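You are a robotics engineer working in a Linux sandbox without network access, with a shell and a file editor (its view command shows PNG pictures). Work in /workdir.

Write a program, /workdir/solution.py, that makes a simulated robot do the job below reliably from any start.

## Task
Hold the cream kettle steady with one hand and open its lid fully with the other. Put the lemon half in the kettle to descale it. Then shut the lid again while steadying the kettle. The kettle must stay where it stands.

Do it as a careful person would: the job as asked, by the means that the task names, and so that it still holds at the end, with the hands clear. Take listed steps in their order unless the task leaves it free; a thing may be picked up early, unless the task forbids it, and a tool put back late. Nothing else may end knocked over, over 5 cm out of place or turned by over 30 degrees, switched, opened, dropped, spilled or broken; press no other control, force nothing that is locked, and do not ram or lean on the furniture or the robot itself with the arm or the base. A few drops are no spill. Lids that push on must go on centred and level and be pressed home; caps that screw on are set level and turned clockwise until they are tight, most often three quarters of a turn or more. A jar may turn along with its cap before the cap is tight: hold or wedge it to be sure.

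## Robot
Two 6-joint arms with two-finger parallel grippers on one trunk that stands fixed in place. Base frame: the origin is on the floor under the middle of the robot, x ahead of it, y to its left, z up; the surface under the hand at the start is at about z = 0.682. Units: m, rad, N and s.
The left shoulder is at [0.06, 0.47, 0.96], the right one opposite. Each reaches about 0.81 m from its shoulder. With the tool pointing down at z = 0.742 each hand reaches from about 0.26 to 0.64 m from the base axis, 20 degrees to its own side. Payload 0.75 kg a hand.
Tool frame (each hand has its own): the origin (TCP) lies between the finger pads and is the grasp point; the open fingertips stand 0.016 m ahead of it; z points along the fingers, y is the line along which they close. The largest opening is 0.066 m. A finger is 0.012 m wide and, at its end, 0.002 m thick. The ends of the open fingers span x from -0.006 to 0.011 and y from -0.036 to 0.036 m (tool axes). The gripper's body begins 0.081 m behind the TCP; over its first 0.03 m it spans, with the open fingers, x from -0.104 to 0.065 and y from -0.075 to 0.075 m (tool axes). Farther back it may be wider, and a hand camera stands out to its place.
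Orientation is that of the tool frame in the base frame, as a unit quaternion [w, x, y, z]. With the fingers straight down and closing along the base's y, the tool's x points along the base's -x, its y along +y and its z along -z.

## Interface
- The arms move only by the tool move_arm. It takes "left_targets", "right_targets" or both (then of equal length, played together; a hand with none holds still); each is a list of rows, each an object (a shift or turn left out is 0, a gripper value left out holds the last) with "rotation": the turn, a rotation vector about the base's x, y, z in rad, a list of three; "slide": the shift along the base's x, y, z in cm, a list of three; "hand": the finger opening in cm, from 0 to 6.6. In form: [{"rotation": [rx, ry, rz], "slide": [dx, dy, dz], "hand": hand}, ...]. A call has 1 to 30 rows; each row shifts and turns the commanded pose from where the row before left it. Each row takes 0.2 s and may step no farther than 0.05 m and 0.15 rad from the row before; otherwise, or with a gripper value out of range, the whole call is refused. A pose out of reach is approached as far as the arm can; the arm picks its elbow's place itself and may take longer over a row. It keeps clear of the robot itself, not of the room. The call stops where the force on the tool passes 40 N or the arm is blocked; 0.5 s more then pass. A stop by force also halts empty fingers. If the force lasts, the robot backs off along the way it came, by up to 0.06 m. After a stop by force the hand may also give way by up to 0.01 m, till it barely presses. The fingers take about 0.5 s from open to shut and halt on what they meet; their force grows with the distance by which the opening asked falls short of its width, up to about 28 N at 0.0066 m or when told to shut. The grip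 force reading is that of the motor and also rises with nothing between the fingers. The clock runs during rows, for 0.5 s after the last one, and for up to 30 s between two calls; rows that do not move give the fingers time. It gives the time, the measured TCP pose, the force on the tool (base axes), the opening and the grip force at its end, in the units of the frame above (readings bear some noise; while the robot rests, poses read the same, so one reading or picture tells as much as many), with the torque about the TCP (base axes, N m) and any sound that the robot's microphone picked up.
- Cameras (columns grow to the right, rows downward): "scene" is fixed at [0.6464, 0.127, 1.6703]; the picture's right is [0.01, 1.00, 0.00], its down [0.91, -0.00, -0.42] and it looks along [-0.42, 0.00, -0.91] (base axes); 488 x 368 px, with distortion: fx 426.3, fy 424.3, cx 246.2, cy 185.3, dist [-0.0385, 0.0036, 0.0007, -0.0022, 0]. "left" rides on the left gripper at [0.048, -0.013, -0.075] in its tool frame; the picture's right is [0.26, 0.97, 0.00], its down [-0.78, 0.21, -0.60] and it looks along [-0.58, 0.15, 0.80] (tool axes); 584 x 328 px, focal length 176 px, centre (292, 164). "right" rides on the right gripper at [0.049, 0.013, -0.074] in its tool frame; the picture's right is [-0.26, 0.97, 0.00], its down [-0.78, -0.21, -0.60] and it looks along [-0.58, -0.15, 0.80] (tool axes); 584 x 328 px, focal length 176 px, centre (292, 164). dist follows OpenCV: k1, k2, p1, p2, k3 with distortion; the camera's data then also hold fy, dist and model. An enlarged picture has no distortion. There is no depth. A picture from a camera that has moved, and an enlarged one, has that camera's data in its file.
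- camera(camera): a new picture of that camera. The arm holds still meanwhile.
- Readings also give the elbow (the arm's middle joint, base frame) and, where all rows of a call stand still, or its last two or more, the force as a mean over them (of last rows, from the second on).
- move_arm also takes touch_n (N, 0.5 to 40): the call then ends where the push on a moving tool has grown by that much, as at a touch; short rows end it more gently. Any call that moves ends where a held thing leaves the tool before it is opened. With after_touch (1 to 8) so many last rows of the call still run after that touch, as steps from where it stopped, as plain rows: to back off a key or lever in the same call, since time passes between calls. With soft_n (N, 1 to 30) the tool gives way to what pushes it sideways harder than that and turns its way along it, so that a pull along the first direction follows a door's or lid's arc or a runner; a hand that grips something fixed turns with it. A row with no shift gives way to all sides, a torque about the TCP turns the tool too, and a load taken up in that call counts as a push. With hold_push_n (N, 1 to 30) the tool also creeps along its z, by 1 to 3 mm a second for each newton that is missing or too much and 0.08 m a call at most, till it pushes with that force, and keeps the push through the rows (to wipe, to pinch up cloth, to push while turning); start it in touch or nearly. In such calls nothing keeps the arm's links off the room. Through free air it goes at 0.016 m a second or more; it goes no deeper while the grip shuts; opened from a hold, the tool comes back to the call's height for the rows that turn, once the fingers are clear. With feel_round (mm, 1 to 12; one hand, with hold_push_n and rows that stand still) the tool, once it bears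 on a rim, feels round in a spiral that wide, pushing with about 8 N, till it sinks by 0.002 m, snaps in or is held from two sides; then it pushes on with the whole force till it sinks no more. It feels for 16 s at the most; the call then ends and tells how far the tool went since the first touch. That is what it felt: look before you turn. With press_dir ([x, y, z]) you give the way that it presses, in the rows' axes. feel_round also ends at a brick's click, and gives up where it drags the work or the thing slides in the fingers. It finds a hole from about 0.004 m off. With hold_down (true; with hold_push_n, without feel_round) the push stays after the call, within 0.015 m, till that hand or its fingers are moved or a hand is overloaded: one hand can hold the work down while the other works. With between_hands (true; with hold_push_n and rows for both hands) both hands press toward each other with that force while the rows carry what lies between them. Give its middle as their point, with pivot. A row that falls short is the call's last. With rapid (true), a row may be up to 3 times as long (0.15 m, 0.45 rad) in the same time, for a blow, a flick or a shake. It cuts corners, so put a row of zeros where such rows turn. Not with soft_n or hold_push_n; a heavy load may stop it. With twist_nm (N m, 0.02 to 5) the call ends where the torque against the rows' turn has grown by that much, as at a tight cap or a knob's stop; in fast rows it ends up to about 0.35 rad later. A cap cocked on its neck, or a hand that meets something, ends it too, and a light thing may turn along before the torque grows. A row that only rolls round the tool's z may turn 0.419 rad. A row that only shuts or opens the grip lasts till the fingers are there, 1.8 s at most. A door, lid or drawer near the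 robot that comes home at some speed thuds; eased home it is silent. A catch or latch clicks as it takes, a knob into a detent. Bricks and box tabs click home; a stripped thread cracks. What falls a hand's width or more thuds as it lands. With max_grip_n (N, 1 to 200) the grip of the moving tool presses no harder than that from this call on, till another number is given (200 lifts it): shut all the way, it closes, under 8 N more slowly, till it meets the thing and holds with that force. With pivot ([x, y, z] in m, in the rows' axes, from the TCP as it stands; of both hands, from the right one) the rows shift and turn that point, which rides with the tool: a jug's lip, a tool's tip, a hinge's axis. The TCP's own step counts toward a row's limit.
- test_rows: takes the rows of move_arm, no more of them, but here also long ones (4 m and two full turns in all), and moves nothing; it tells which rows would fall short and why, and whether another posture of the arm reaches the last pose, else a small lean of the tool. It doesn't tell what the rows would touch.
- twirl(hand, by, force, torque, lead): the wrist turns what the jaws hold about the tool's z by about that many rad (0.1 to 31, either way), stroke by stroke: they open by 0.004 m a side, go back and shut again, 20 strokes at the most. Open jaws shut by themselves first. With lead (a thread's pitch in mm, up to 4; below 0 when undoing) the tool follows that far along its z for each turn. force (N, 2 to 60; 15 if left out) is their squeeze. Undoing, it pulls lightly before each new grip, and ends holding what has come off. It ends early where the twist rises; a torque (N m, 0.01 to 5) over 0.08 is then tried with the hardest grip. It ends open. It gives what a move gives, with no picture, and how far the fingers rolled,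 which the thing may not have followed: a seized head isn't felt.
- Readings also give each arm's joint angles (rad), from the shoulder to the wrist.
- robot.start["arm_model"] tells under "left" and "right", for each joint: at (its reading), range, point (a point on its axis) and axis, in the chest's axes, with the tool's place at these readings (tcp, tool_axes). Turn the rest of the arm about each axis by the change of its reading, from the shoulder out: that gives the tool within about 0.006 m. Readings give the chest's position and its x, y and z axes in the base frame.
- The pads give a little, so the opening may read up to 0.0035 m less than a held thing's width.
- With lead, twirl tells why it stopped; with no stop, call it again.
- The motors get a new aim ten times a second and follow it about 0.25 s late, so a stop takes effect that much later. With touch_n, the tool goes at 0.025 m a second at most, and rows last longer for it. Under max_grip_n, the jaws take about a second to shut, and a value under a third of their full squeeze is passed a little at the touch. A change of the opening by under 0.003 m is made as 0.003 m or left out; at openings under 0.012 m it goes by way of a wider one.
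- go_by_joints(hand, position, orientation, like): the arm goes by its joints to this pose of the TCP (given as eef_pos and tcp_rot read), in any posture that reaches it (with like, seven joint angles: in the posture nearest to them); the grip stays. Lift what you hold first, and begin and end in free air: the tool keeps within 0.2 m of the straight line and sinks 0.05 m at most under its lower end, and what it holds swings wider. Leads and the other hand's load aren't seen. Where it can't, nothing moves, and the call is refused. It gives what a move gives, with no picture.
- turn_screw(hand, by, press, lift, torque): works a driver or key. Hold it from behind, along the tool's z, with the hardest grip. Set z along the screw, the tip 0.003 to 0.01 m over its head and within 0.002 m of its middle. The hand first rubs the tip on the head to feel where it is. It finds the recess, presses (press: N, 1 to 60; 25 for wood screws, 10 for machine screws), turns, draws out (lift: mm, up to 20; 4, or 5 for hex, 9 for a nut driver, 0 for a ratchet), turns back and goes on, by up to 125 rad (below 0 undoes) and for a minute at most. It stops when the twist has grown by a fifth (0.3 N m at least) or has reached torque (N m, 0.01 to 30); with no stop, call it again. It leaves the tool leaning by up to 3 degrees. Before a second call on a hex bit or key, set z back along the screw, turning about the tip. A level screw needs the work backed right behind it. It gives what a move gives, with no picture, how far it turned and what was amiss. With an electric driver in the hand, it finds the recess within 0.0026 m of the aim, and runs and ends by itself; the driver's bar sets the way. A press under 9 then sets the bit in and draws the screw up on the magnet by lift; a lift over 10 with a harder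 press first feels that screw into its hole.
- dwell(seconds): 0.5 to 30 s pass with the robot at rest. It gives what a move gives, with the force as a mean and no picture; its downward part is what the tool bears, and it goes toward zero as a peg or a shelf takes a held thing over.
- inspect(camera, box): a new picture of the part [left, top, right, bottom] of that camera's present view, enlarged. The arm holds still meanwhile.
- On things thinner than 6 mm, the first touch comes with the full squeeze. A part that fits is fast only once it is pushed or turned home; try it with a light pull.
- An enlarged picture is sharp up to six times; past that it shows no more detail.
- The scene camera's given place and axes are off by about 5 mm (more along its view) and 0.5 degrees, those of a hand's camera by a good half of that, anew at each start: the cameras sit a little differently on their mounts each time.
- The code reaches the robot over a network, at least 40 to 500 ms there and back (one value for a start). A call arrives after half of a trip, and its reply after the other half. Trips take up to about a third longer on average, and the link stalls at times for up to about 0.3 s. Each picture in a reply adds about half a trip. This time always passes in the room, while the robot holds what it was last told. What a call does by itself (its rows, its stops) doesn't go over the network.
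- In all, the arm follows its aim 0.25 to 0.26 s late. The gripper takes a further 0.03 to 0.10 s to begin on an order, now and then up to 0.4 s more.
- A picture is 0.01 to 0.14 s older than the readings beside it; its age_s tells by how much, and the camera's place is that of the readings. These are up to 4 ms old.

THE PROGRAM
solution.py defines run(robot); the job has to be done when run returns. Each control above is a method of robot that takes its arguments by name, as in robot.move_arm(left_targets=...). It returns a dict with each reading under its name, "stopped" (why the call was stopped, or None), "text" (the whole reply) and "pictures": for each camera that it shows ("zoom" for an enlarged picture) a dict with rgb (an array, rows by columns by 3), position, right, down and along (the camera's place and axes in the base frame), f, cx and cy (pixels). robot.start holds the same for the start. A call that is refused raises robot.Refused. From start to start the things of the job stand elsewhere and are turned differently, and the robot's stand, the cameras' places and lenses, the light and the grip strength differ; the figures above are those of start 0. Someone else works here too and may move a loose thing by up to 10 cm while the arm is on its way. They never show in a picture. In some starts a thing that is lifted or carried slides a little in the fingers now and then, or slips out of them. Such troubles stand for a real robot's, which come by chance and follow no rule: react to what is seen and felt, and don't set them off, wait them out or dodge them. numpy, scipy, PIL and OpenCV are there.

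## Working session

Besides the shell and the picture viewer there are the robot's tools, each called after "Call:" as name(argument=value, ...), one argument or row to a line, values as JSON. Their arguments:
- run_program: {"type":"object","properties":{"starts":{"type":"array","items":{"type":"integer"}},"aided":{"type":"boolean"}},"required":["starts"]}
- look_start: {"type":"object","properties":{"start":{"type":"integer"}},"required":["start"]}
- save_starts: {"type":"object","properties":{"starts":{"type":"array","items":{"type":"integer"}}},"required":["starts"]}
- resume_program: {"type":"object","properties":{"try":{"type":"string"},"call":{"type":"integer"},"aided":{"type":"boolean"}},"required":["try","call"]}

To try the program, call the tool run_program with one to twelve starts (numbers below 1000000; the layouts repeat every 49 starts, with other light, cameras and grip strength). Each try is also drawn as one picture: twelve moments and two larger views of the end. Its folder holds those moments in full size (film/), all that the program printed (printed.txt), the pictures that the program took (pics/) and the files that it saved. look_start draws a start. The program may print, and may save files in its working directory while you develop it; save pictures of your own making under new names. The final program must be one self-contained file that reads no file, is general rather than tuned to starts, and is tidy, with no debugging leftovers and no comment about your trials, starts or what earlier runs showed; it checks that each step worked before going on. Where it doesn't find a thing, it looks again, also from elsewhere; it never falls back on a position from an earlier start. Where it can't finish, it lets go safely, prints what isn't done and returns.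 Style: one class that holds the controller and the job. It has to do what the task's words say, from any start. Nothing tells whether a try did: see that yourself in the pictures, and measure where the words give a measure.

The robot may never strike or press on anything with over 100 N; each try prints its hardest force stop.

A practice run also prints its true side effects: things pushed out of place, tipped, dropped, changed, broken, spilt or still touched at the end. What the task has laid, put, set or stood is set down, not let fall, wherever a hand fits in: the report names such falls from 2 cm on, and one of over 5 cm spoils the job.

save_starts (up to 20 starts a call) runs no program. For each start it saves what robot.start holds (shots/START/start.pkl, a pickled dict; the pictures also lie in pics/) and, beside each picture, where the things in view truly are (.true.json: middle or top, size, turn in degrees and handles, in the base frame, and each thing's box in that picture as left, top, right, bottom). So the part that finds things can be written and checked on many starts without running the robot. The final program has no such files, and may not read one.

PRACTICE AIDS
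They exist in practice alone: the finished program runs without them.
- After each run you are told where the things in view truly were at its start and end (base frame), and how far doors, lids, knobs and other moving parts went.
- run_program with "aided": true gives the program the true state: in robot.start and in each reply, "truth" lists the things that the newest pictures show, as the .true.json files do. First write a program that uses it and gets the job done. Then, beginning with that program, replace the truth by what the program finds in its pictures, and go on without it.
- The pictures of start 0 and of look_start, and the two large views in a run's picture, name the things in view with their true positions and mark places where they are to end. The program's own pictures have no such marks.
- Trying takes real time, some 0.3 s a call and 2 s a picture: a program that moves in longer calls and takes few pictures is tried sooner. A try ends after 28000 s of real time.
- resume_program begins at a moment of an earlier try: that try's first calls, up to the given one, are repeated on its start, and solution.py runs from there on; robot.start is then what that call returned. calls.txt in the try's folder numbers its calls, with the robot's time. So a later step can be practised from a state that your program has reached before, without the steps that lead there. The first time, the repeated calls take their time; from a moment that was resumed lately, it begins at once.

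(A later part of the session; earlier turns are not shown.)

```bash
cd /workdir; cat src/a_geometry.py src/b_planner.py
```

```text
"""Steady a kettle, open its lid, put a lemon half in it and shut the lid again.

One hand holds the kettle by its handle or, where that is out of reach, by its spout. The other swings
the lid by its knob or, where it cannot reach behind the open lid, frees the catch by the knob and lifts
the lid from below with one finger. The lemon is turned onto its peel, where it can be gripped firmly,
and is then lowered into the kettle's mouth. Outline models matched to the pictures give the places of
the things and the errors of the arms.

Kettle axes: the origin is on the counter under the middle of the body, x points to the handle,
y runs along the hinge and z is up. Units are m, rad and N.
"""
from types import SimpleNamespace

import cv2
import numpy as np
from scipy.spatial.distance import cdist
from scipy.spatial.transform import Rotation

# ---------------------------------------------------------------- the robot

HANDS = ("left", "right")
OTHER = {"left": "right", "right": "left"}
SIDE = {"left": 1.0, "right": -1.0}
SHOULDER = {hand: np.array([0.06, 0.47 * SIDE[hand], 0.96]) for hand in HANDS}
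UPPER_ARM = np.array([0.06, 0.0, 0.3])
FOREARM, TOOL = 0.3, 0.2
JOINT_LOW = np.array([-3.054, -1.815, 0.035, -3.054, -1.833, -3.054])
JOINT_HIGH = np.array([3.054, 1.222, 3.107, 3.054, 2.199, 3.054])
STIFFNESS = np.array([110.0, 145.0, 200.0, 40.0, 40.0, 10.0])  # N m / rad
WIDE = 0.066
FINGERTIP, PAD_MIDDLE = 0.015, 0.0025  # along the tool's z and x
COUNTER = 0.682
CLUTTER_TOP, CLUTTER_BACK = 0.79, 0.72  # the arms keep above and in front of the other things
BOARD_FRONT, BOARD_TOP = 0.18, 0.833  # the board that carries the arms
X, Y, Z = np.eye(3)

# Balls that fill a finger from its tip back, as x, y beyond the pad, z and radius in tool axes.
FINGER_BALLS = np.array(
    [[0.001, 0.002, 0.011, 0.005]]
    + [[side * x, y, z, radius] for x, y, z, radius in (
        (0.006, 0.004, 0.0, 0.005), (0.010, 0.007, -0.015, 0.007),
        (0.013, 0.011, -0.032, 0.011), (0.016, 0.015, -0.055, 0.017)) for side in (1, -1)])
PALM_BALLS = np.array(
    [[x, y, -0.089, 0.021] for x in (-0.014, 0.014) for y in (-0.06, -0.03, 0.0, 0.03, 0.06)]
    + [[0.05, y, -0.086, 0.021] for y in (-0.014, 0.014)]
    + [[-0.008, y, -0.12, 0.035] for y in (-0.015, 0.015)]
    + [[x, y, z, 0.017] for x, z in ((-0.091, -0.104), (-0.075, -0.118)) for y in (-0.0105, 0.0105)]
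    + [[-0.055, 0.0, -0.115, 0.025], [0.0, 0.0, -0.16, 0.04]])
BALL_RADII = np.r_[np.repeat(FINGER_BALLS[:, 3], 2), PALM_BALLS[:, 3], np.full(9, 0.047)]
BALLS = np.arange(len(BALL_RADII))  # the fingers' come first, in pairs from the tips back

# ---------------------------------------------------------------- the things

BODY_HEIGHTS = np.array([0.0134, 0.05, 0.11, 0.1915])
BODY_RADII = np.array([0.0775, 0.0769, 0.0664, 0.0598])
RIM_RADIUS, RIM_TOP = 0.0576, 0.196
LID_RADIUS, LID_FRONT, LID_BOTTOM, LID_TOP = 0.0584, -0.047, 0.1925, 0.204
HINGE = np.array([0.0615, 0.0, 0.199])
KNOB, KNOB_RADIUS = np.array([-0.0135, 0.0, 0.2225]), 0.0118
SPOUT, SPOUT_RADIUS = np.array([-0.064, 0.0, 0.183]), 0.014
SWITCH, SWITCH_RADIUS = np.array([0.054, -0.0935, 0.022]), 0.025
HANDLE_RADIUS = 0.0108
HANDLE_KNOTS = np.array([[0.055, 0.1758], [0.08, 0.1795], [0.1048, 0.1781], [0.1132, 0.173],
                         [0.1182, 0.1647], [0.122, 0.1412], [0.1251, 0.0896], [0.1211, 0.0575],
                         [0.1135, 0.0485], [0.1015, 0.0441], [0.07, 0.0394]])
AJAR, OPEN = np.radians(2.9), np.radians(82.0)  # resting on the catch; against the stop
LEMON_RADIUS = 0.026


# ---------------------------------------------------------------- geometry

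def unit(vectors):
    vectors = np.asarray(vectors, float)
    return vectors / np.maximum(np.linalg.norm(vectors, axis=-1, keepdims=True), 1e-12)


def spin(axis, angle):
    """Rotation matrices about the x, y or z axis (0, 1, 2) for an array of angles."""
    angle = np.asarray(angle, float)
    a, b = (axis + 1) % 3, (axis + 2) % 3
    turn = np.zeros(angle.shape + (3, 3))
    turn[..., axis, axis] = 1.0
    turn[..., a, a] = turn[..., b, b] = np.cos(angle)
    turn[..., b, a] = np.sin(angle)
    turn[..., a, b] = -np.sin(angle)
    return turn


def turned(turn, vectors):
    return (turn @ np.asarray(vectors, float)[..., None])[..., 0]


def turn_between(start, end):
    return Rotation.from_matrix(end @ start.T).as_rotvec()


def resample(curve, count):
    """Evenly spaced points along a polyline."""
    length = np.r_[0.0, np.cumsum(np.linalg.norm(np.diff(curve, axis=0), axis=1))]
    at = np.linspace(0.0, length[-1], count)
    return np.stack([np.interp(at, length, column) for column in curve.T], axis=1)


HANDLE = resample(np.insert(HANDLE_KNOTS, 1, 0.0, axis=1), 46)
HANDLE_TANGENTS = unit(np.gradient(HANDLE, axis=0))


def swung(points, angle):
    """Where points of the shut lid lie when the lid is open by this angle."""
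    return HINGE + turned(spin(1, angle), points - HINGE)


def cut_side_up(lemon):
    return lemon[4] > 0.5


def lemon_frame(lemon):
    """The middle of the lemon's cut side and its axes, z toward the dome.

    A lemon is given by x, y, its lean about x and y, and 1 if its cut side is up or else 0.
    """
    x, y, about_x, about_y, up = lemon
    return np.array([x, y, COUNTER + up * LEMON_RADIUS]), spin(1, about_y) @ spin(0, about_x + up * np.pi)


def tool_turn(azimuth, elevation, flip, across=Z):
    """The tool's axes when it comes from this direction and closes at right angles to `across`."""
    z = -np.stack(np.broadcast_arrays(np.cos(elevation) * np.cos(azimuth),
                                      np.cos(elevation) * np.sin(azimuth), np.sin(elevation)), -1)
    y = unit(np.cross(across, z)) * np.asarray(flip)[..., None]
    return np.stack([np.cross(y, z), y, z], axis=-1)


def grid(*axes):
    return [values.ravel() for values in np.meshgrid(*axes, indexing="ij")]


# ---------------------------------------------------------------- kinematics

def forward(hand, joints):
    """The TCP, the tool's axes, the elbow and the wrist for joint vectors."""
    waist, shoulder, elbow, roll, pitch, twist = np.moveaxis(joints, -1, 0)
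    turn = spin(2, waist) @ spin(1, shoulder)
    elbow_at = SHOULDER[hand] + turn @ UPPER_ARM
    turn = turn @ spin(1, elbow)
    wrist_at = elbow_at + FOREARM * turn[..., 2]
    turn = turn @ spin(2, roll) @ spin(1, pitch) @ spin(2, twist)
    return wrist_at + TOOL * turn[..., 2], turn, elbow_at, wrist_at


def inverse(hand, position, turn, bend):
    """Joint vectors for tool poses, the wrist bent to this side (1 or -1); NaN out of reach."""
    wrist = position - TOOL * turn[..., 2] - SHOULDER[hand]
    upper, crook = np.linalg.norm(UPPER_ARM), np.arctan2(UPPER_ARM[0], UPPER_ARM[2])
    cosine = ((wrist ** 2).sum(-1) - upper ** 2 - FOREARM ** 2) / (2 * upper * FOREARM)
    fold = np.arccos(np.where(np.abs(cosine) <= 1, cosine, np.nan))
    waist = np.arctan2(wrist[..., 1], wrist[..., 0])
    lean = (np.arctan2(np.hypot(wrist[..., 0], wrist[..., 1]), wrist[..., 2])
            - np.arctan2(FOREARM * np.sin(fold), upper + FOREARM * np.cos(fold)))
    rest = np.swapaxes(spin(2, waist) @ spin(1, lean + fold), -1, -2) @ turn
    return np.stack([waist, lean - crook, fold + crook,
                     np.arctan2(bend * rest[..., 1, 2], bend * rest[..., 0, 2]),
                     bend * np.arccos(np.clip(rest[..., 2, 2], -1, 1)),
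                     np.arctan2(bend * rest[..., 2, 1], -bend * rest[..., 2, 0])], axis=-1)


def jacobian(hand, joints):
    """How the TCP moves with each joint."""
    moved = forward(hand, joints + 1e-6 * np.eye(6))[0]
    return (moved - forward(hand, joints)[0]).T / 1e-6


def lag(hand, joints):
    """How far each joint's command leads its reading: a share for the weight, and friction's either way."""
    position, turn, elbow, wrist = forward(hand, joints)
    outward = turned(spin(2, joints[0]), X)
    about_elbow = (0.8 * wrist + 0.9 * (position - 0.1 * turn[:, 2]) - 1.7 * elbow) @ outward
    about_shoulder = about_elbow + 2.7 * (elbow - SHOULDER[hand]) @ outward
    return (np.array([0.0, -0.0028 - 0.0242 * about_shoulder, 0.0015 - 0.0125 * about_elbow, 0.0, -0.0007, 0.0]),
            np.array([0.0035, 0.0098 + 0.0109 * about_shoulder, 0.0088, 0.003, 0.005, 0.003]))


def limit_room(joints):
    return np.minimum(joints - JOINT_LOW, JOINT_HIGH - joints).min(-1)


# ---------------------------------------------------------------- clearances

def arm_balls(hand, joints, gap):
    """Centres of the balls (see BALL_RADII) that fill the gripper and the arm."""
    position, turn, elbow, wrist = forward(hand, joints)
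    sides = np.tile([1.0, -1.0], len(FINGER_BALLS))[:, None]
    fingers = np.repeat(FINGER_BALLS[:, :3], 2, axis=0) * (X + Z + sides * Y)
    fingers = fingers + sides * Y * np.broadcast_to(gap, joints.shape[:-1])[..., None, None] / 2
    palm = np.broadcast_to(PALM_BALLS[:, :3], joints.shape[:-1] + (len(PALM_BALLS), 3))
    gripper = np.concatenate([fingers, palm], -2) @ np.swapaxes(turn, -1, -2) + position[..., None, :]
    links = [wrist + (elbow - wrist) * share for share in np.linspace(0.0, 1.0, 7)]
    links += [elbow + (SHOULDER[hand] - elbow) * share for share in (0.25, 0.5)]
    return np.concatenate([gripper, np.stack(links, -2)], -2)


def nearest(points, centres, radii):
    """The distance from each point to the nearest of these balls."""
    flat = points.reshape(-1, 3)
    parts = np.array_split(flat, len(flat) // 5000 + 1)
    return np.concatenate([(cdist(part, centres) - radii).min(1) for part in parts]).reshape(points.shape[:-1])


def kettle_distance(points, lid):
    """Distance from points in kettle axes to the kettle with its lid at this angle."""
    radius, height = np.hypot(points[..., 0], points[..., 1]), points[..., 2]
    wall = np.hypot(radius - np.interp(height, BODY_HEIGHTS, BODY_RADII),
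                    np.maximum(height - RIM_TOP, 0.0))
    shut = swung(points, -np.asarray(lid))
    beside = np.maximum(np.hypot(shut[..., 0], shut[..., 1]) - LID_RADIUS, LID_FRONT - shut[..., 0])
    beyond = np.maximum(shut[..., 2] - LID_TOP, LID_BOTTOM - shut[..., 2])
    disc = np.hypot(np.maximum(beside, 0.0), np.maximum(beyond, 0.0))
    return np.min([wall, disc, nearest(points, HANDLE[::2], HANDLE_RADIUS), nearest(shut, [KNOB], KNOB_RADIUS),
                   nearest(points, [SPOUT, SWITCH], [SPOUT_RADIUS, SWITCH_RADIUS])], axis=0)


def room_distance(points):
    """Distance to the counter, the robot's board and the space left to the other things."""
    x, y, z = np.moveaxis(points, -1, 0)
    board = np.hypot(np.maximum(x - BOARD_FRONT, 0.0), np.maximum(z - BOARD_TOP, 0.0))
    outside = np.maximum(np.minimum(0.17 - y, 0.63 - x), 0.0)
    clutter = np.hypot(outside, np.maximum(z - CLUTTER_TOP, 0.0))
    return np.min([z - COUNTER, board, clutter, CLUTTER_BACK - x], axis=0)


def in_kettle_axes(kettle, points):
    """Points of the base frame in the axes of a kettle given by its x, y and yaw."""
    return (points - [kettle[0], kettle[1], COUNTER]) @ spin(2, kettle[2])


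def clearance(balls, kettle, lid, on_kettle=False, on_counter=False):
    """The room between each of an arm's balls and the kettle or the furniture, but for those meant to touch."""
    from_kettle = kettle_distance(in_kettle_axes(kettle, balls), np.asarray(lid)[..., None])
    return np.minimum(from_kettle + on_kettle, room_distance(balls) + on_counter) - BALL_RADII


def room_between(balls, others):
    """The room between each of an arm's balls and the other arm's."""
    return nearest(balls, others, BALL_RADII) - BALL_RADII


def shortfall(value, wanted, scale):
    return (np.maximum(wanted - value, 0.0) / scale) ** 2


# ---------------------------------------------------------------- grips

STANDOFF = 0.09
HANDLE_GAP, SPOUT_GAP, KNOB_GAP, DROP_GAP, NUDGE_GAP = 0.044, 0.048, 0.048, 0.06, 0.038
UNDER_LIP = np.array([-0.077, 0.0, 0.179])  # where the hand pinches the spout
UNLATCHED = 0.2
SLOT = np.array([-0.0495, 0.0, 0.1985])  # between the rim and the lid's front edge, behind the spout
ABOVE_SLOT, LET_DOWN = np.array([-0.0555, 0.0, 0.2035]), np.radians(7.0)  # where a fingertip leaves the lid
FORK_AXES = np.stack([Y, Z, X], 1)  # level, pointing at the handle, one finger above the other
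FORK_LIDS = np.radians([-2.0, 0.0, 12.0, 24.0, 35.0, 46.0, 65.0, 83.0])
FORK_TURNS = [0.0, 0.0, 0.08, 0.25, 0.4, 0.55, 0.85, 1.0]  # shares of the way from the first pose to the last
FORK_DEPTHS = [0.0, 0.16, 0.2, 0.28, 0.55, 1.0, 1.0, 1.0]
FIRST_LEVER = 0.097  # from the hinge to the fingertip when it has just got under the lid
SHIFT_WAY = np.array([0.0, 0.33, 0.67, 1.0, 1.0, 1.0, 1.0, 1.0, 1.0, 1.0])  # shares of the way and of the roll
SHIFT_ROLL = np.array([0.0, 0.0, 0.0, 0.0, 0.0, 0.25, 0.5, 0.75, 1.0, 1.0])
SHIFT_LIFT = np.r_[np.full(9, 0.012), 0.0]
SHIFT_ROLL_LIFT = np.array([0.0, 0.0, 0.0, 0.0, 0.008, 0.028, 0.03, 0.028, 0.024, LEMON_RADIUS])
ROLLS, ROCKS = 0.03, 0.05  # how far a lemon set on its edge rolls: to its rest, and at the most
HOLD_BONUS = 2.0  # in the planner's costs, for leaving the hand on the handle


def to_base(kettle, position, turn):
    """Poses in kettle axes as poses in the base frame."""
    yaw = spin(2, kettle[2])
    return position @ yaw.T + [kettle[0], kettle[1], COUNTER], yaw @ turn


def backed(position, turn, distance):
    return position - np.asarray(distance)[..., None] * turn[..., 2], turn


def raised(position, turn, height):
    return position + height * Z, turn


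def handle_pose(grip):
    turn = tool_turn(grip["azimuth"], grip["elevation"], grip["flip"], HANDLE_TANGENTS[grip["at"]])
    return backed(HANDLE[grip["at"]], turn @ spin(2, grip["roll"]), grip["shy"])


def spout_pose(grip):
    """The tool beside the spout, one finger above it and one below, its camera facing the kettle."""
    turn = tool_turn(grip["azimuth"], 0.0, 1, X)
    return backed(UNDER_LIP - PAD_MIDDLE * turn[..., 0], turn, 0.008)


def knob_pose(grip, lid):
    """The tool on the knob; it turns with the lid by the share `follow`, the rest slips in the pads."""
    slip = (1 - grip["follow"]) * grip["sweep"] / 2
    normal = turned(spin(1, slip), Z)
    turn = spin(1, grip["follow"] * lid) @ tool_turn(grip["azimuth"], grip["elevation"], grip["flip"], normal)
    return backed(swung(KNOB - 0.002 * Z, lid) - PAD_MIDDLE * turn[..., 0], turn, 0.005)


def fork_pose(grip, lid, gap=WIDE, tip=None):
    """The tool with its lower fingertip under the lid at this angle, or at the point `tip`."""
    share, depth = np.interp(lid, FORK_LIDS, FORK_TURNS), np.interp(lid, FORK_LIDS, FORK_DEPTHS)
    turn = (spin(1, grip["pitch"] + share * (grip["last_pitch"] - grip["pitch"]))
            @ spin(2, grip["skew"] + share * grip["veer"]) @ spin(0, share * grip["roll"]) @ FORK_AXES)
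    if tip is None:
        lever = FIRST_LEVER + depth * (grip["lever"] - FIRST_LEVER)
        tip = swung(np.stack(np.broadcast_arrays(HINGE[0] - lever, 0.0, LID_BOTTOM), -1), lid)
< truncated lines 313-389 >
...   + 0.03 * np.abs(joints[:, 0, [3, 5]]).sum(1))
    usable = np.flatnonzero(smooth & (room > 0.03) & (bent > 0.2))
    usable = usable[np.argsort(cost[usable])]
    gaps = np.broadcast_to(gaps, track[0].shape[:2])
    on_kettle = np.broadcast_to(on_kettle, (len(stretch), len(BALLS)))
    plans = []
    while len(usable) and len(plans) < keep:
        batch, usable = usable[:1000], usable[1000:]
        balls = arm_balls(hand, joints[batch], gaps[source[batch]])
        rooms = clearance(balls, kettle, lids, on_kettle[source[batch], None], on_counter).min((1, 2))
        plans += [SimpleNamespace(hand=hand, cost=cost[k] + shortfall(room, 0.012, 0.007), joints=joints[k],
                                  balls=swept, grip={name: column[source[k], 0] for name, column in grips.items()})
                  for k, room, swept in zip(batch, rooms, balls) if room > 0.001]
    return sorted(plans, key=lambda plan: plan.cost)[:keep]


def handle_plans(hand, kettle):
    grips = candidates(at=[6, 8, 10, 13, 16, 19, 22], azimuth=around(7.5),
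                       elevation=np.radians([0, 12, 24, 36, 48, 60]), flip=[1, -1],
                       roll=[-0.35, 0.0, 0.35], shy=[-0.003, 0.006])
    grips = only(grips, np.abs((handle_pose(grips)[1][..., 2] * HANDLE_TANGENTS[grips["at"]]).sum(-1)) < 0.8)
    pose = handle_pose(grips)
    slant = np.abs((pose[1][..., 2] * HANDLE_TANGENTS[grips["at"]]).sum(-1))
    lids = np.r_[0.0, 0.0, np.linspace(0.0, OPEN, 6)]
    track = backed(*pose, np.r_[STANDOFF, 0.04, np.zeros(6)])
    dislike = (shortfall(-slant, -0.4, 0.25) + 0.3 * (grips["flip"] < 0) + 3.0 * (grips["roll"] != 0)
               + 2.0 * (grips["shy"] > 0))
    gaps = np.where(lids > 0.0, 0.034, HANDLE_GAP)
    return rank(hand, grips, to_base(kettle, *joined(track)), gaps, lids, kettle, dislike, BALLS < 2, keep=600)


def spout_plans(hand, kettle):
    grips = candidates(azimuth=np.radians([108, 252]))
    track = backed(*spout_pose(grips), np.r_[STANDOFF, 0.04, 0.0, 0.0])
    gaps = [SPOUT_GAP, SPOUT_GAP, SPOUT_GAP - 0.002, 0.02]
    return rank(hand, grips, to_base(kettle, *joined(track)), gaps, 0.0, kettle, np.zeros((2, 1)), BALLS < 14)


def knob_plans(hand, kettle, sweep):
    """Grips on the knob that take the lid from shut to the angle `sweep`."""
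    whole = sweep == OPEN
    grips = candidates(azimuth=around(12), elevation=np.radians([17, 22, 30, 38, 46, 55, 65, 78]),
                       follow=np.linspace(0.0, 1.0, 6 if whole else 1), flip=[1, -1], sweep=[sweep])
    lids = np.linspace(0.0, sweep, 7 if whole else 2)
    swing = knob_pose(grips, lids)
    track = joined(backed(*knob_pose(grips, lids[:1]), STANDOFF), swing,
                   backed(*knob_pose(grips, lids[-1:]), STANDOFF - 0.02))
    normals = turned(spin(1, lids), Z)
    skew = np.abs((swing[1][..., 1] * normals).sum(-1)).max(1, keepdims=True)
    rise = -(swing[1][..., 2] * normals).sum(-1).max(1, keepdims=True)
    dislike = ((skew / 0.25) ** 2 + shortfall(rise, 0.5, 0.2) + 100 * ((skew > 0.45) | (rise < 0.25))
               + ((1 - grips["follow"]) * sweep) ** 2)
    return rank(hand, grips, to_base(kettle, *track), KNOB_GAP, np.r_[0.0, lids, sweep], kettle, dislike, BALLS < 6)


def hook_hold(grips, lids):
    """How far the upper finger reaches over the lid's edge, and the angle by which the lid can lag behind it."""
    position, turn = fork_pose(grips, lids, grips["gap"])
    tip = position + turned(turn, FINGERTIP * Z + (grips["flip"] * grips["gap"] / 2)[..., None] * Y)
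    finger = swung(tip[..., None, :] - np.linspace(0.0, 0.06, 13)[:, None] * turn[..., None, :, 2], -lids[:, None])
    overlap = np.minimum(LID_RADIUS - np.hypot(finger[..., 0], finger[..., 1]), finger[..., 0] - LID_FRONT)
    angles = (finger[..., 2] - LID_TOP) / np.maximum(HINGE[0] - finger[..., 0], 0.01)
    return overlap[..., 0], np.where(overlap > 0, angles, 1.0).min(-1)


def fork_plans(hand, kettle):
    """Ways to get one finger under the lid's front edge, lift it, and later hook it with the other."""
    toward = in_kettle_axes(kettle, SHOULDER[hand])
    side = -np.sign(toward[1])
    grips = candidates(pitch=np.radians([38, 46, 54]), skew=side * np.radians([-12, 0, 12, 24, 34, 42, 50]),
                       last_pitch=np.radians([15, 30, 42, 54]), veer=side * np.radians([-12, 0, 15]),
                       roll=side * np.radians([0, 30, 60]), lever=[0.042, 0.055], gap=[0.042, 0.05, 0.058, WIDE],
                       flip=[1, -1])
    hooked = FORK_LIDS[-3:]
    overlap, play = hook_hold(grips, hooked)
    overlap, last_play = overlap.min(1, keepdims=True), play[:, :1]
    wanted = (overlap > 0.009) & (play.min(1, keepdims=True) > 0.04) & (last_play < 0.36)
    dislike = ((grips["skew"] / 0.45) ** 2 + ((grips["pitch"] - 0.8) / 0.2) ** 2 + (grips["roll"] / 1.0) ** 2
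               + (grips["veer"] / 0.6) ** 2 + shortfall(overlap, 0.02, 0.007) + shortfall(-last_play, -0.25, 0.07))
    grips, dislike = only(grips, wanted), dislike[wanted][:, None]
    entry = fork_pose(grips, FORK_LIDS[:1], tip=SLOT)
    last = fork_pose(grips, FORK_LIDS[-1:])
    track = joined(backed(*entry, STANDOFF), entry, fork_pose(grips, FORK_LIDS),
                   fork_pose(grips, hooked[::-2], grips["gap"]), fork_pose(grips, hooked[-1:], grips["gap"]),
                   backed(*last, 0.04), backed(*last, STANDOFF))
    lids = np.clip(np.r_[AJAR, AJAR, FORK_LIDS, hooked[::-2], OPEN, OPEN, OPEN], AJAR, OPEN)
    gaps = np.where(np.isin(np.arange(len(lids)) - len(FORK_LIDS), [2, 3]), grips["gap"], WIDE)
    lower_finger = (BALLS < 18) & (BALLS % 2 == (grips["flip"] > 0))
    return rank(hand, grips, to_base(kettle, *track), gaps, lids, kettle, dislike, lower_finger)


def pick_plans(hand, kettle, lemon):
    grips = candidates(azimuth=around(10), elevation=np.radians([44, 50, 57, 65, 75, 85]), flip=[1, -1])
    pose = lemon_pose(grips, lemon)
    track = joined(backed(*pose, STANDOFF), backed(*pose, 0.05), pose, raised(*pose, 0.06))
    askew = pose[1][..., 1] @ lemon_frame(lemon)[1][:, 2]
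    dislike = shortfall(grips["elevation"], 1.1, 0.3) + 0.5 * (grips["flip"] < 0) + (askew / 0.25) ** 2
    return rank(hand, grips, track, WIDE, OPEN, kettle, dislike, on_counter=BALLS < 6)


def drop_plans(hand, kettle):
    grips = candidates(azimuth=around(10), elevation=np.radians([15, 25, 35, 45, 57, 70]), flip=[1, -1],
                       height=[-0.014, 0.0, 0.012, 0.024, 0.034], ahead=[0.008, 0.018], shy=[0.003, 0.012],
                       roll=[-0.5, 0.0, 0.5])
    above = drop_pose(grips, False)
    track = joined(backed(*above, STANDOFF), above, drop_pose(grips))
    dislike = (((grips["height"] + 0.014) / 0.025) ** 2 + 0.5 * (grips["flip"] < 0)
               + 100 * (grips["ahead"] + grips["shy"] - 0.011) + 2 * np.abs(grips["roll"]))
    return rank(hand, grips, to_base(kettle, *track), DROP_GAP, OPEN, kettle, dislike, keep=1000)


def cost_beside(plan, other):
    """A plan's cost while the other arm's balls are there."""
    room = np.inf if other is None else room_between(plan.balls, other).min()
    return plan.cost + shortfall(room, 0.035, 0.015) if room > 0.008 else np.inf


def best_beside(plans, other):
    best, least = None, np.inf
    for plan in plans:
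        if plan.cost >= least:
            break
        cost = cost_beside(plan, other)
        if cost < least:
            best, least = plan, cost
    return best, least


def best_carry(picks, drops, other=None):
    """The cost, pick and drop that go best together: the wrist turns little between them and stays bent."""
    if not picks or not drops:
        return np.inf, None, None
    starts, ends = (np.array([plan.joints[0, 3:] for plan in plans]) for plans in (picks, drops))
    costs = np.add.outer(*([cost_beside(plan, other) for plan in plans] for plans in (picks, drops)))
    costs = np.where(np.outer(starts[:, 1], ends[:, 1]) > 0, costs + 0.4 * cdist(starts, ends), np.inf)
    pick, drop = np.unravel_index(costs.argmin(), costs.shape)
    return costs[pick, drop], picks[pick], drops[drop]


def plan_lid(kettle):
    """Which hand holds the kettle and how the other works the lid; the spout serves where the handle does badly."""
    best = SimpleNamespace(cost=80.0, hold=None)
    ways = {hand: ([knob_plans(hand, kettle, OPEN)], [knob_plans(hand, kettle, UNLATCHED), fork_plans(hand, kettle)])
            for hand in HANDS}
    for hold_plans in (handle_plans, spout_plans):
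        if best.cost < 26.0:
            break
        for hold in hold_plans("left", kettle) + hold_plans("right", kettle):
            for way in ways[OTHER[hold.hand]]:
                cost = hold.cost + 4.0 * (len(way) - 1)
                if not all(way) or cost + sum(plans[0].cost for plans in way) >= best.cost:
                    continue
                chosen, costs = zip(*[best_beside(plans, hold.balls[-1]) for plans in way])
                if cost + sum(costs) < best.cost:
                    best = SimpleNamespace(cost=cost + sum(costs), hold=hold, by_spout=hold_plans is spout_plans,
                                           knob=chosen[0], fork=chosen[1] if len(way) > 1 else None)
    return best if best.hold else None


def lemon_room(kettle, places):
    """The distance from a lemon's middle at these places of the counter to the kettle."""
    points = np.concatenate([places, np.full(places.shape[:-1] + (1,), COUNTER + LEMON_RADIUS)], -1)
    return kettle_distance(in_kettle_axes(kettle, points), OPEN)


def shift_plans(hand, kettle, lemon, corner, places, place_costs, rolling):
    """Ways to leave the lemon, turned over or not, at one of these places and away from the counter's corner."""
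    if rolling:
        tilts = dict(elevation=np.radians([44, 48, 53]), dip=np.radians([0, 8, 18]), roll=[np.pi, -np.pi])
    else:
        tilts = dict(elevation=np.radians([35, 45, 57, 70, 82]), dip=[0.0], roll=[0.0])
    grips = candidates(place=np.arange(len(places)), azimuth=around(15), flip=[1, -1], **tilts)
    heading = rolling * np.stack([np.cos(grips["azimuth"]), np.sin(grips["azimuth"])], -1)
    release = places[grips["place"]] - ROLLS * heading
    grips["x"], grips["y"] = np.moveaxis(release, -1, 0)
    way = lemon[:2] + np.linspace(0.3, 1.0, 4)[:, None] * (release - lemon[:2])
    room = lemon_room(kettle, np.concatenate([way, release + ROCKS * heading], 1)).min(1, keepdims=True)
    margin = (np.minimum(release, release + ROCKS * heading) - corner).min(-1)
    tilt = np.pi - 2 * grips["elevation"] + grips["dip"]
    length = np.linalg.norm(release - lemon[:2], axis=-1)
    dislike = (place_costs[grips["place"]] + 8 * length + shortfall(room, 0.075, 0.025)
               + shortfall(margin, 0.09, 0.025) + rolling * shortfall(tilt, 1.7, 0.2))
    wanted = (margin > 0.035) & (room > 0.038) & (tilt > 1.45 if rolling else length > 0.03)
    grips, dislike = only(grips, wanted), dislike[wanted][:, None]
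    poses = shift_poses(grips, lemon)
    first, last = lemon_pose(grips, lemon), (poses[0][:, -1:], poses[1][:, -1:])
    track = joined(backed(*first, STANDOFF), first, poses, backed(*last, STANDOFF))
    return rank(hand, grips, track, WIDE, OPEN, kettle, dislike, on_counter=BALLS < 10, keep=30)


def nudge_plans(hand, kettle, lemon):
    """Ways to push the lemon out of a place that is too tight for the open fingers, to one that is not."""
    grips = candidates(azimuth=around(10), elevation=np.radians([44, 53, 65]), flip=[1, -1],
                       way=[-0.045, -0.03, 0.03, 0.045])
    first, last = nudge_pose(grips, lemon, 0.0), nudge_pose(grips, lemon, 1.0)
    track = joined(backed(*first, STANDOFF), backed(*first, 0.03), first, last, backed(*last, STANDOFF))
    plans = rank(hand, grips, track, NUDGE_GAP, OPEN, kettle, 0.5 * (grips["flip"] < 0), on_counter=BALLS < 6, keep=60)
    for plan in plans:
        pushed = lemon[:2] + 0.85 * np.subtract(*[nudge_pose(plan.grip, lemon, share)[0][:2] for share in (1.0, 0.0)])
        picks = pick_plans(hand, kettle, np.r_[pushed, lemon[2:]])
        plan.cost += picks[0].cost if picks else np.inf
    return plans


def shunning(plans, failed):
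    """The plans, best first, after a surcharge on those that begin like one that has failed."""
    for plan in plans:
        plan.cost += 12.0 * sum(plan.hand == other.hand and np.abs(plan.joints[0] - other.joints[0]).max() < 0.4
                                for other in failed)
    return sorted(plans, key=lambda plan: plan.cost)


def lemon_move(kind, cost, pick, drop=None, holding=False):
    """A "drop" into the kettle, a "shift" or a "nudge", with the other hand holding the kettle or parked."""
    return SimpleNamespace(kind=kind, cost=cost - HOLD_BONUS * holding, pick=pick, drop=drop, holding=holding)


def cheapest(moves):
    return min(moves, key=lambda move: move.cost)


def plan_lemon(kettle, lemon, corner, holder, holder_balls, failed):
    """The next move of the lemon: into the kettle, or first to a place where it lies well for that.

    Lying on its cut side, the lemon can be pinched only by the very fingertips, so it is turned over
    before it is lifted high, wherever there is room for that.
    """
    drops = {hand: shunning(drop_plans(hand, kettle), failed) for hand in HANDS}

    def best_way_in(lying):
        picks = {hand: shunning(pick_plans(hand, kettle, lying), failed) for hand in HANDS}
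        ways = [lemon_move("drop", *best_carry(picks[hand], drops[hand])) for hand in HANDS]
        if holder:
            ways.append(lemon_move("drop", *best_carry(picks[OTHER[holder]], drops[OTHER[holder]], holder_balls), True))
        return cheapest(ways)

    pinched = not cut_side_up(lemon)
    moves = [best_way_in(lemon)]
    moves[0].cost += 40.0 * pinched
    if moves[0].cost > 8.0:
        places = np.stack(grid(np.arange(corner[0] + 0.05, 0.53, 0.03), np.arange(corner[1] + 0.05, 0.1, 0.03)), 1)
        places = places[lemon_room(kettle, places) > 0.048]
        costs = 6.0 + np.array([best_way_in(np.r_[place, 0.0, 0.0, 1.0]).cost for place in places])
        costs = np.minimum(costs, (costs + 12.0 + 60.0 * cdist(places, places)).min(1))
        for rolling, surcharge in [(True, 0.0), (False, 45.0)] if pinched else [(False, 0.0)]:
            if cheapest(moves).cost < surcharge:
                break
            for hand in HANDS:
                plans = shift_plans(hand, kettle, lemon, corner, places, costs + surcharge, rolling)
                for plan in shunning(plans, failed):
                    moves.append(lemon_move("shift", plan.cost, plan))
                    if holder == OTHER[hand]:
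                        moves.append(lemon_move("shift", cost_beside(plan, holder_balls), plan, holding=True))
    if pinched and cheapest(moves).cost > 60.0:
        moves += [lemon_move("nudge", plan.cost + 50.0, plan)
                  for hand in HANDS for plan in shunning(nudge_plans(hand, kettle, lemon), failed)]
    return cheapest(moves) if np.isfinite(cheapest(moves).cost) else None
```

```bash
cd /workdir; sed -n 60,142p src/b_planner.py
```

```text
    if tip is None:
        lever = FIRST_LEVER + depth * (grip["lever"] - FIRST_LEVER)
        tip = swung(np.stack(np.broadcast_arrays(HINGE[0] - lever, 0.0, LID_BOTTOM), -1), lid)
    tip = tip + (0.01 * np.sin(grip["skew"]) * (1 - depth))[..., None] * Y
    lower = turned(turn, FINGERTIP * Z - np.asarray(gap)[..., None] / 2 * Y)
    turn = turn @ spin(2, (1 - grip["flip"]) * np.pi / 2)
    return tip - lower - PAD_MIDDLE * turn[..., 0], turn


def lemon_pose(grip, lemon):
    """The tool round the lemon's rim, which lies on the counter or, with the cut side up, above it."""
    turn = tool_turn(grip["azimuth"], grip["elevation"], grip["flip"])
    middle = lemon_frame(lemon)[0]
    if cut_side_up(lemon):
        position = middle + 0.003 * turn[..., 2]
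    else:
        tip = middle + (0.002 + 0.005 * np.cos(grip["elevation"]))[..., None] * Z
        position = tip + 0.009 * turn[..., 2] * (X + Y) - FINGERTIP * turn[..., 2]
    return position - PAD_MIDDLE * turn[..., 0], turn


def shift_poses(grip, lemon):
    """The tool as it moves the lemon low over the counter and, if the grip says so, rolls it onto its edge."""
    position, turn = lemon_pose(grip, lemon)
    start = lemon_frame(lemon)[0]
    held = turned(np.swapaxes(turn, -1, -2), position - start)
    rolling = grip["roll"] != 0
    centre = np.stack([start[0] + SHIFT_WAY * (grip["x"] - start[0]), start[1] + SHIFT_WAY * (grip["y"] - start[1]),
                       start[2] + SHIFT_LIFT + rolling * SHIFT_ROLL_LIFT], -1)
    turn = (tool_turn(grip["azimuth"], grip["elevation"] - SHIFT_ROLL * grip["dip"], grip["flip"])
            @ spin(2, SHIFT_ROLL * grip["roll"]))
    return centre + turned(turn, held), turn


def nudge_pose(grip, lemon, share):
    """The tool astride the lemon's top, this share of its way sideways over the counter."""
    position, turn = raised(*lemon_pose(grip, lemon), 0.016)
    return position + np.asarray(share * grip["way"] * grip["flip"])[..., None] * turn[..., 1], turn


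def drop_pose(grip, lowered=True):
    """The tool with the lemon in the kettle's mouth or, before it is lowered, clear above the rim."""
    turn = tool_turn(grip["azimuth"], grip["elevation"], grip["flip"]) @ spin(2, grip["roll"])
    height = RIM_TOP + (grip["height"] if lowered else 0.042)
    return backed(np.stack(np.broadcast_arrays(-grip["ahead"], 0.0, height), -1), turn, grip["shy"])


# ---------------------------------------------------------------- planning

def candidates(**axes):
    """Every combination of these values, as columns that broadcast along a track."""
    return {name: values[:, None] for name, values in zip(axes, grid(*axes.values()))}


def only(grips, wanted):
    return {name: column[wanted.ravel()] for name, column in grips.items()}


def around(step):
    return np.radians(np.arange(0.0, 360.0, step))


def joined(*poses):
    """Poses of all candidates, one after the other along the track."""
    shapes = [np.broadcast_shapes(position.shape[:-1], turn.shape[:-2]) for position, turn in poses]
    return (np.concatenate([np.broadcast_to(p, s + (3,)) for (p, _), s in zip(poses, shapes)], 1),
            np.concatenate([np.broadcast_to(t, s + (3, 3)) for (_, t), s in zip(poses, shapes)], 1))


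def rank(hand, grips, track, gaps, lids, kettle, dislike, on_kettle=False, on_counter=False, keep=300):
    """The grips whose track the arm can follow with all but the touching balls clear, best first."""
    stretch = np.linalg.norm(track[0] - TOOL * track[1][..., 2] - SHOULDER[hand], axis=-1).max(1)
    near = np.flatnonzero(stretch < 0.596)
    joints = np.concatenate([inverse(hand, track[0][near], track[1][near], bend) for bend in (1, -1)])
    source = np.tile(near, 2)
    room, bent = limit_room(joints).min(1), np.abs(joints[..., 4]).min(1)
    smooth = np.abs(np.diff(joints, axis=1)).max((1, 2)) < 1.2
    cost = (dislike[source, 0] + shortfall(-stretch[source], -0.51, 0.03) + shortfall(room, 0.45, 0.25)
            + shortfall(-stretch[source], -0.575, 0.006) + shortfall(room, 0.12, 0.03) + shortfall(bent, 0.55, 0.18)
            + 0.03 * np.abs(joints[:, 0, [3, 5]]).sum(1))
    usable = np.flatnonzero(smooth & (room > 0.03) & (bent > 0.2))
    usable = usable[np.argsort(cost[usable])]
    gaps = np.broadcast_to(gaps, track[0].shape[:2])
```

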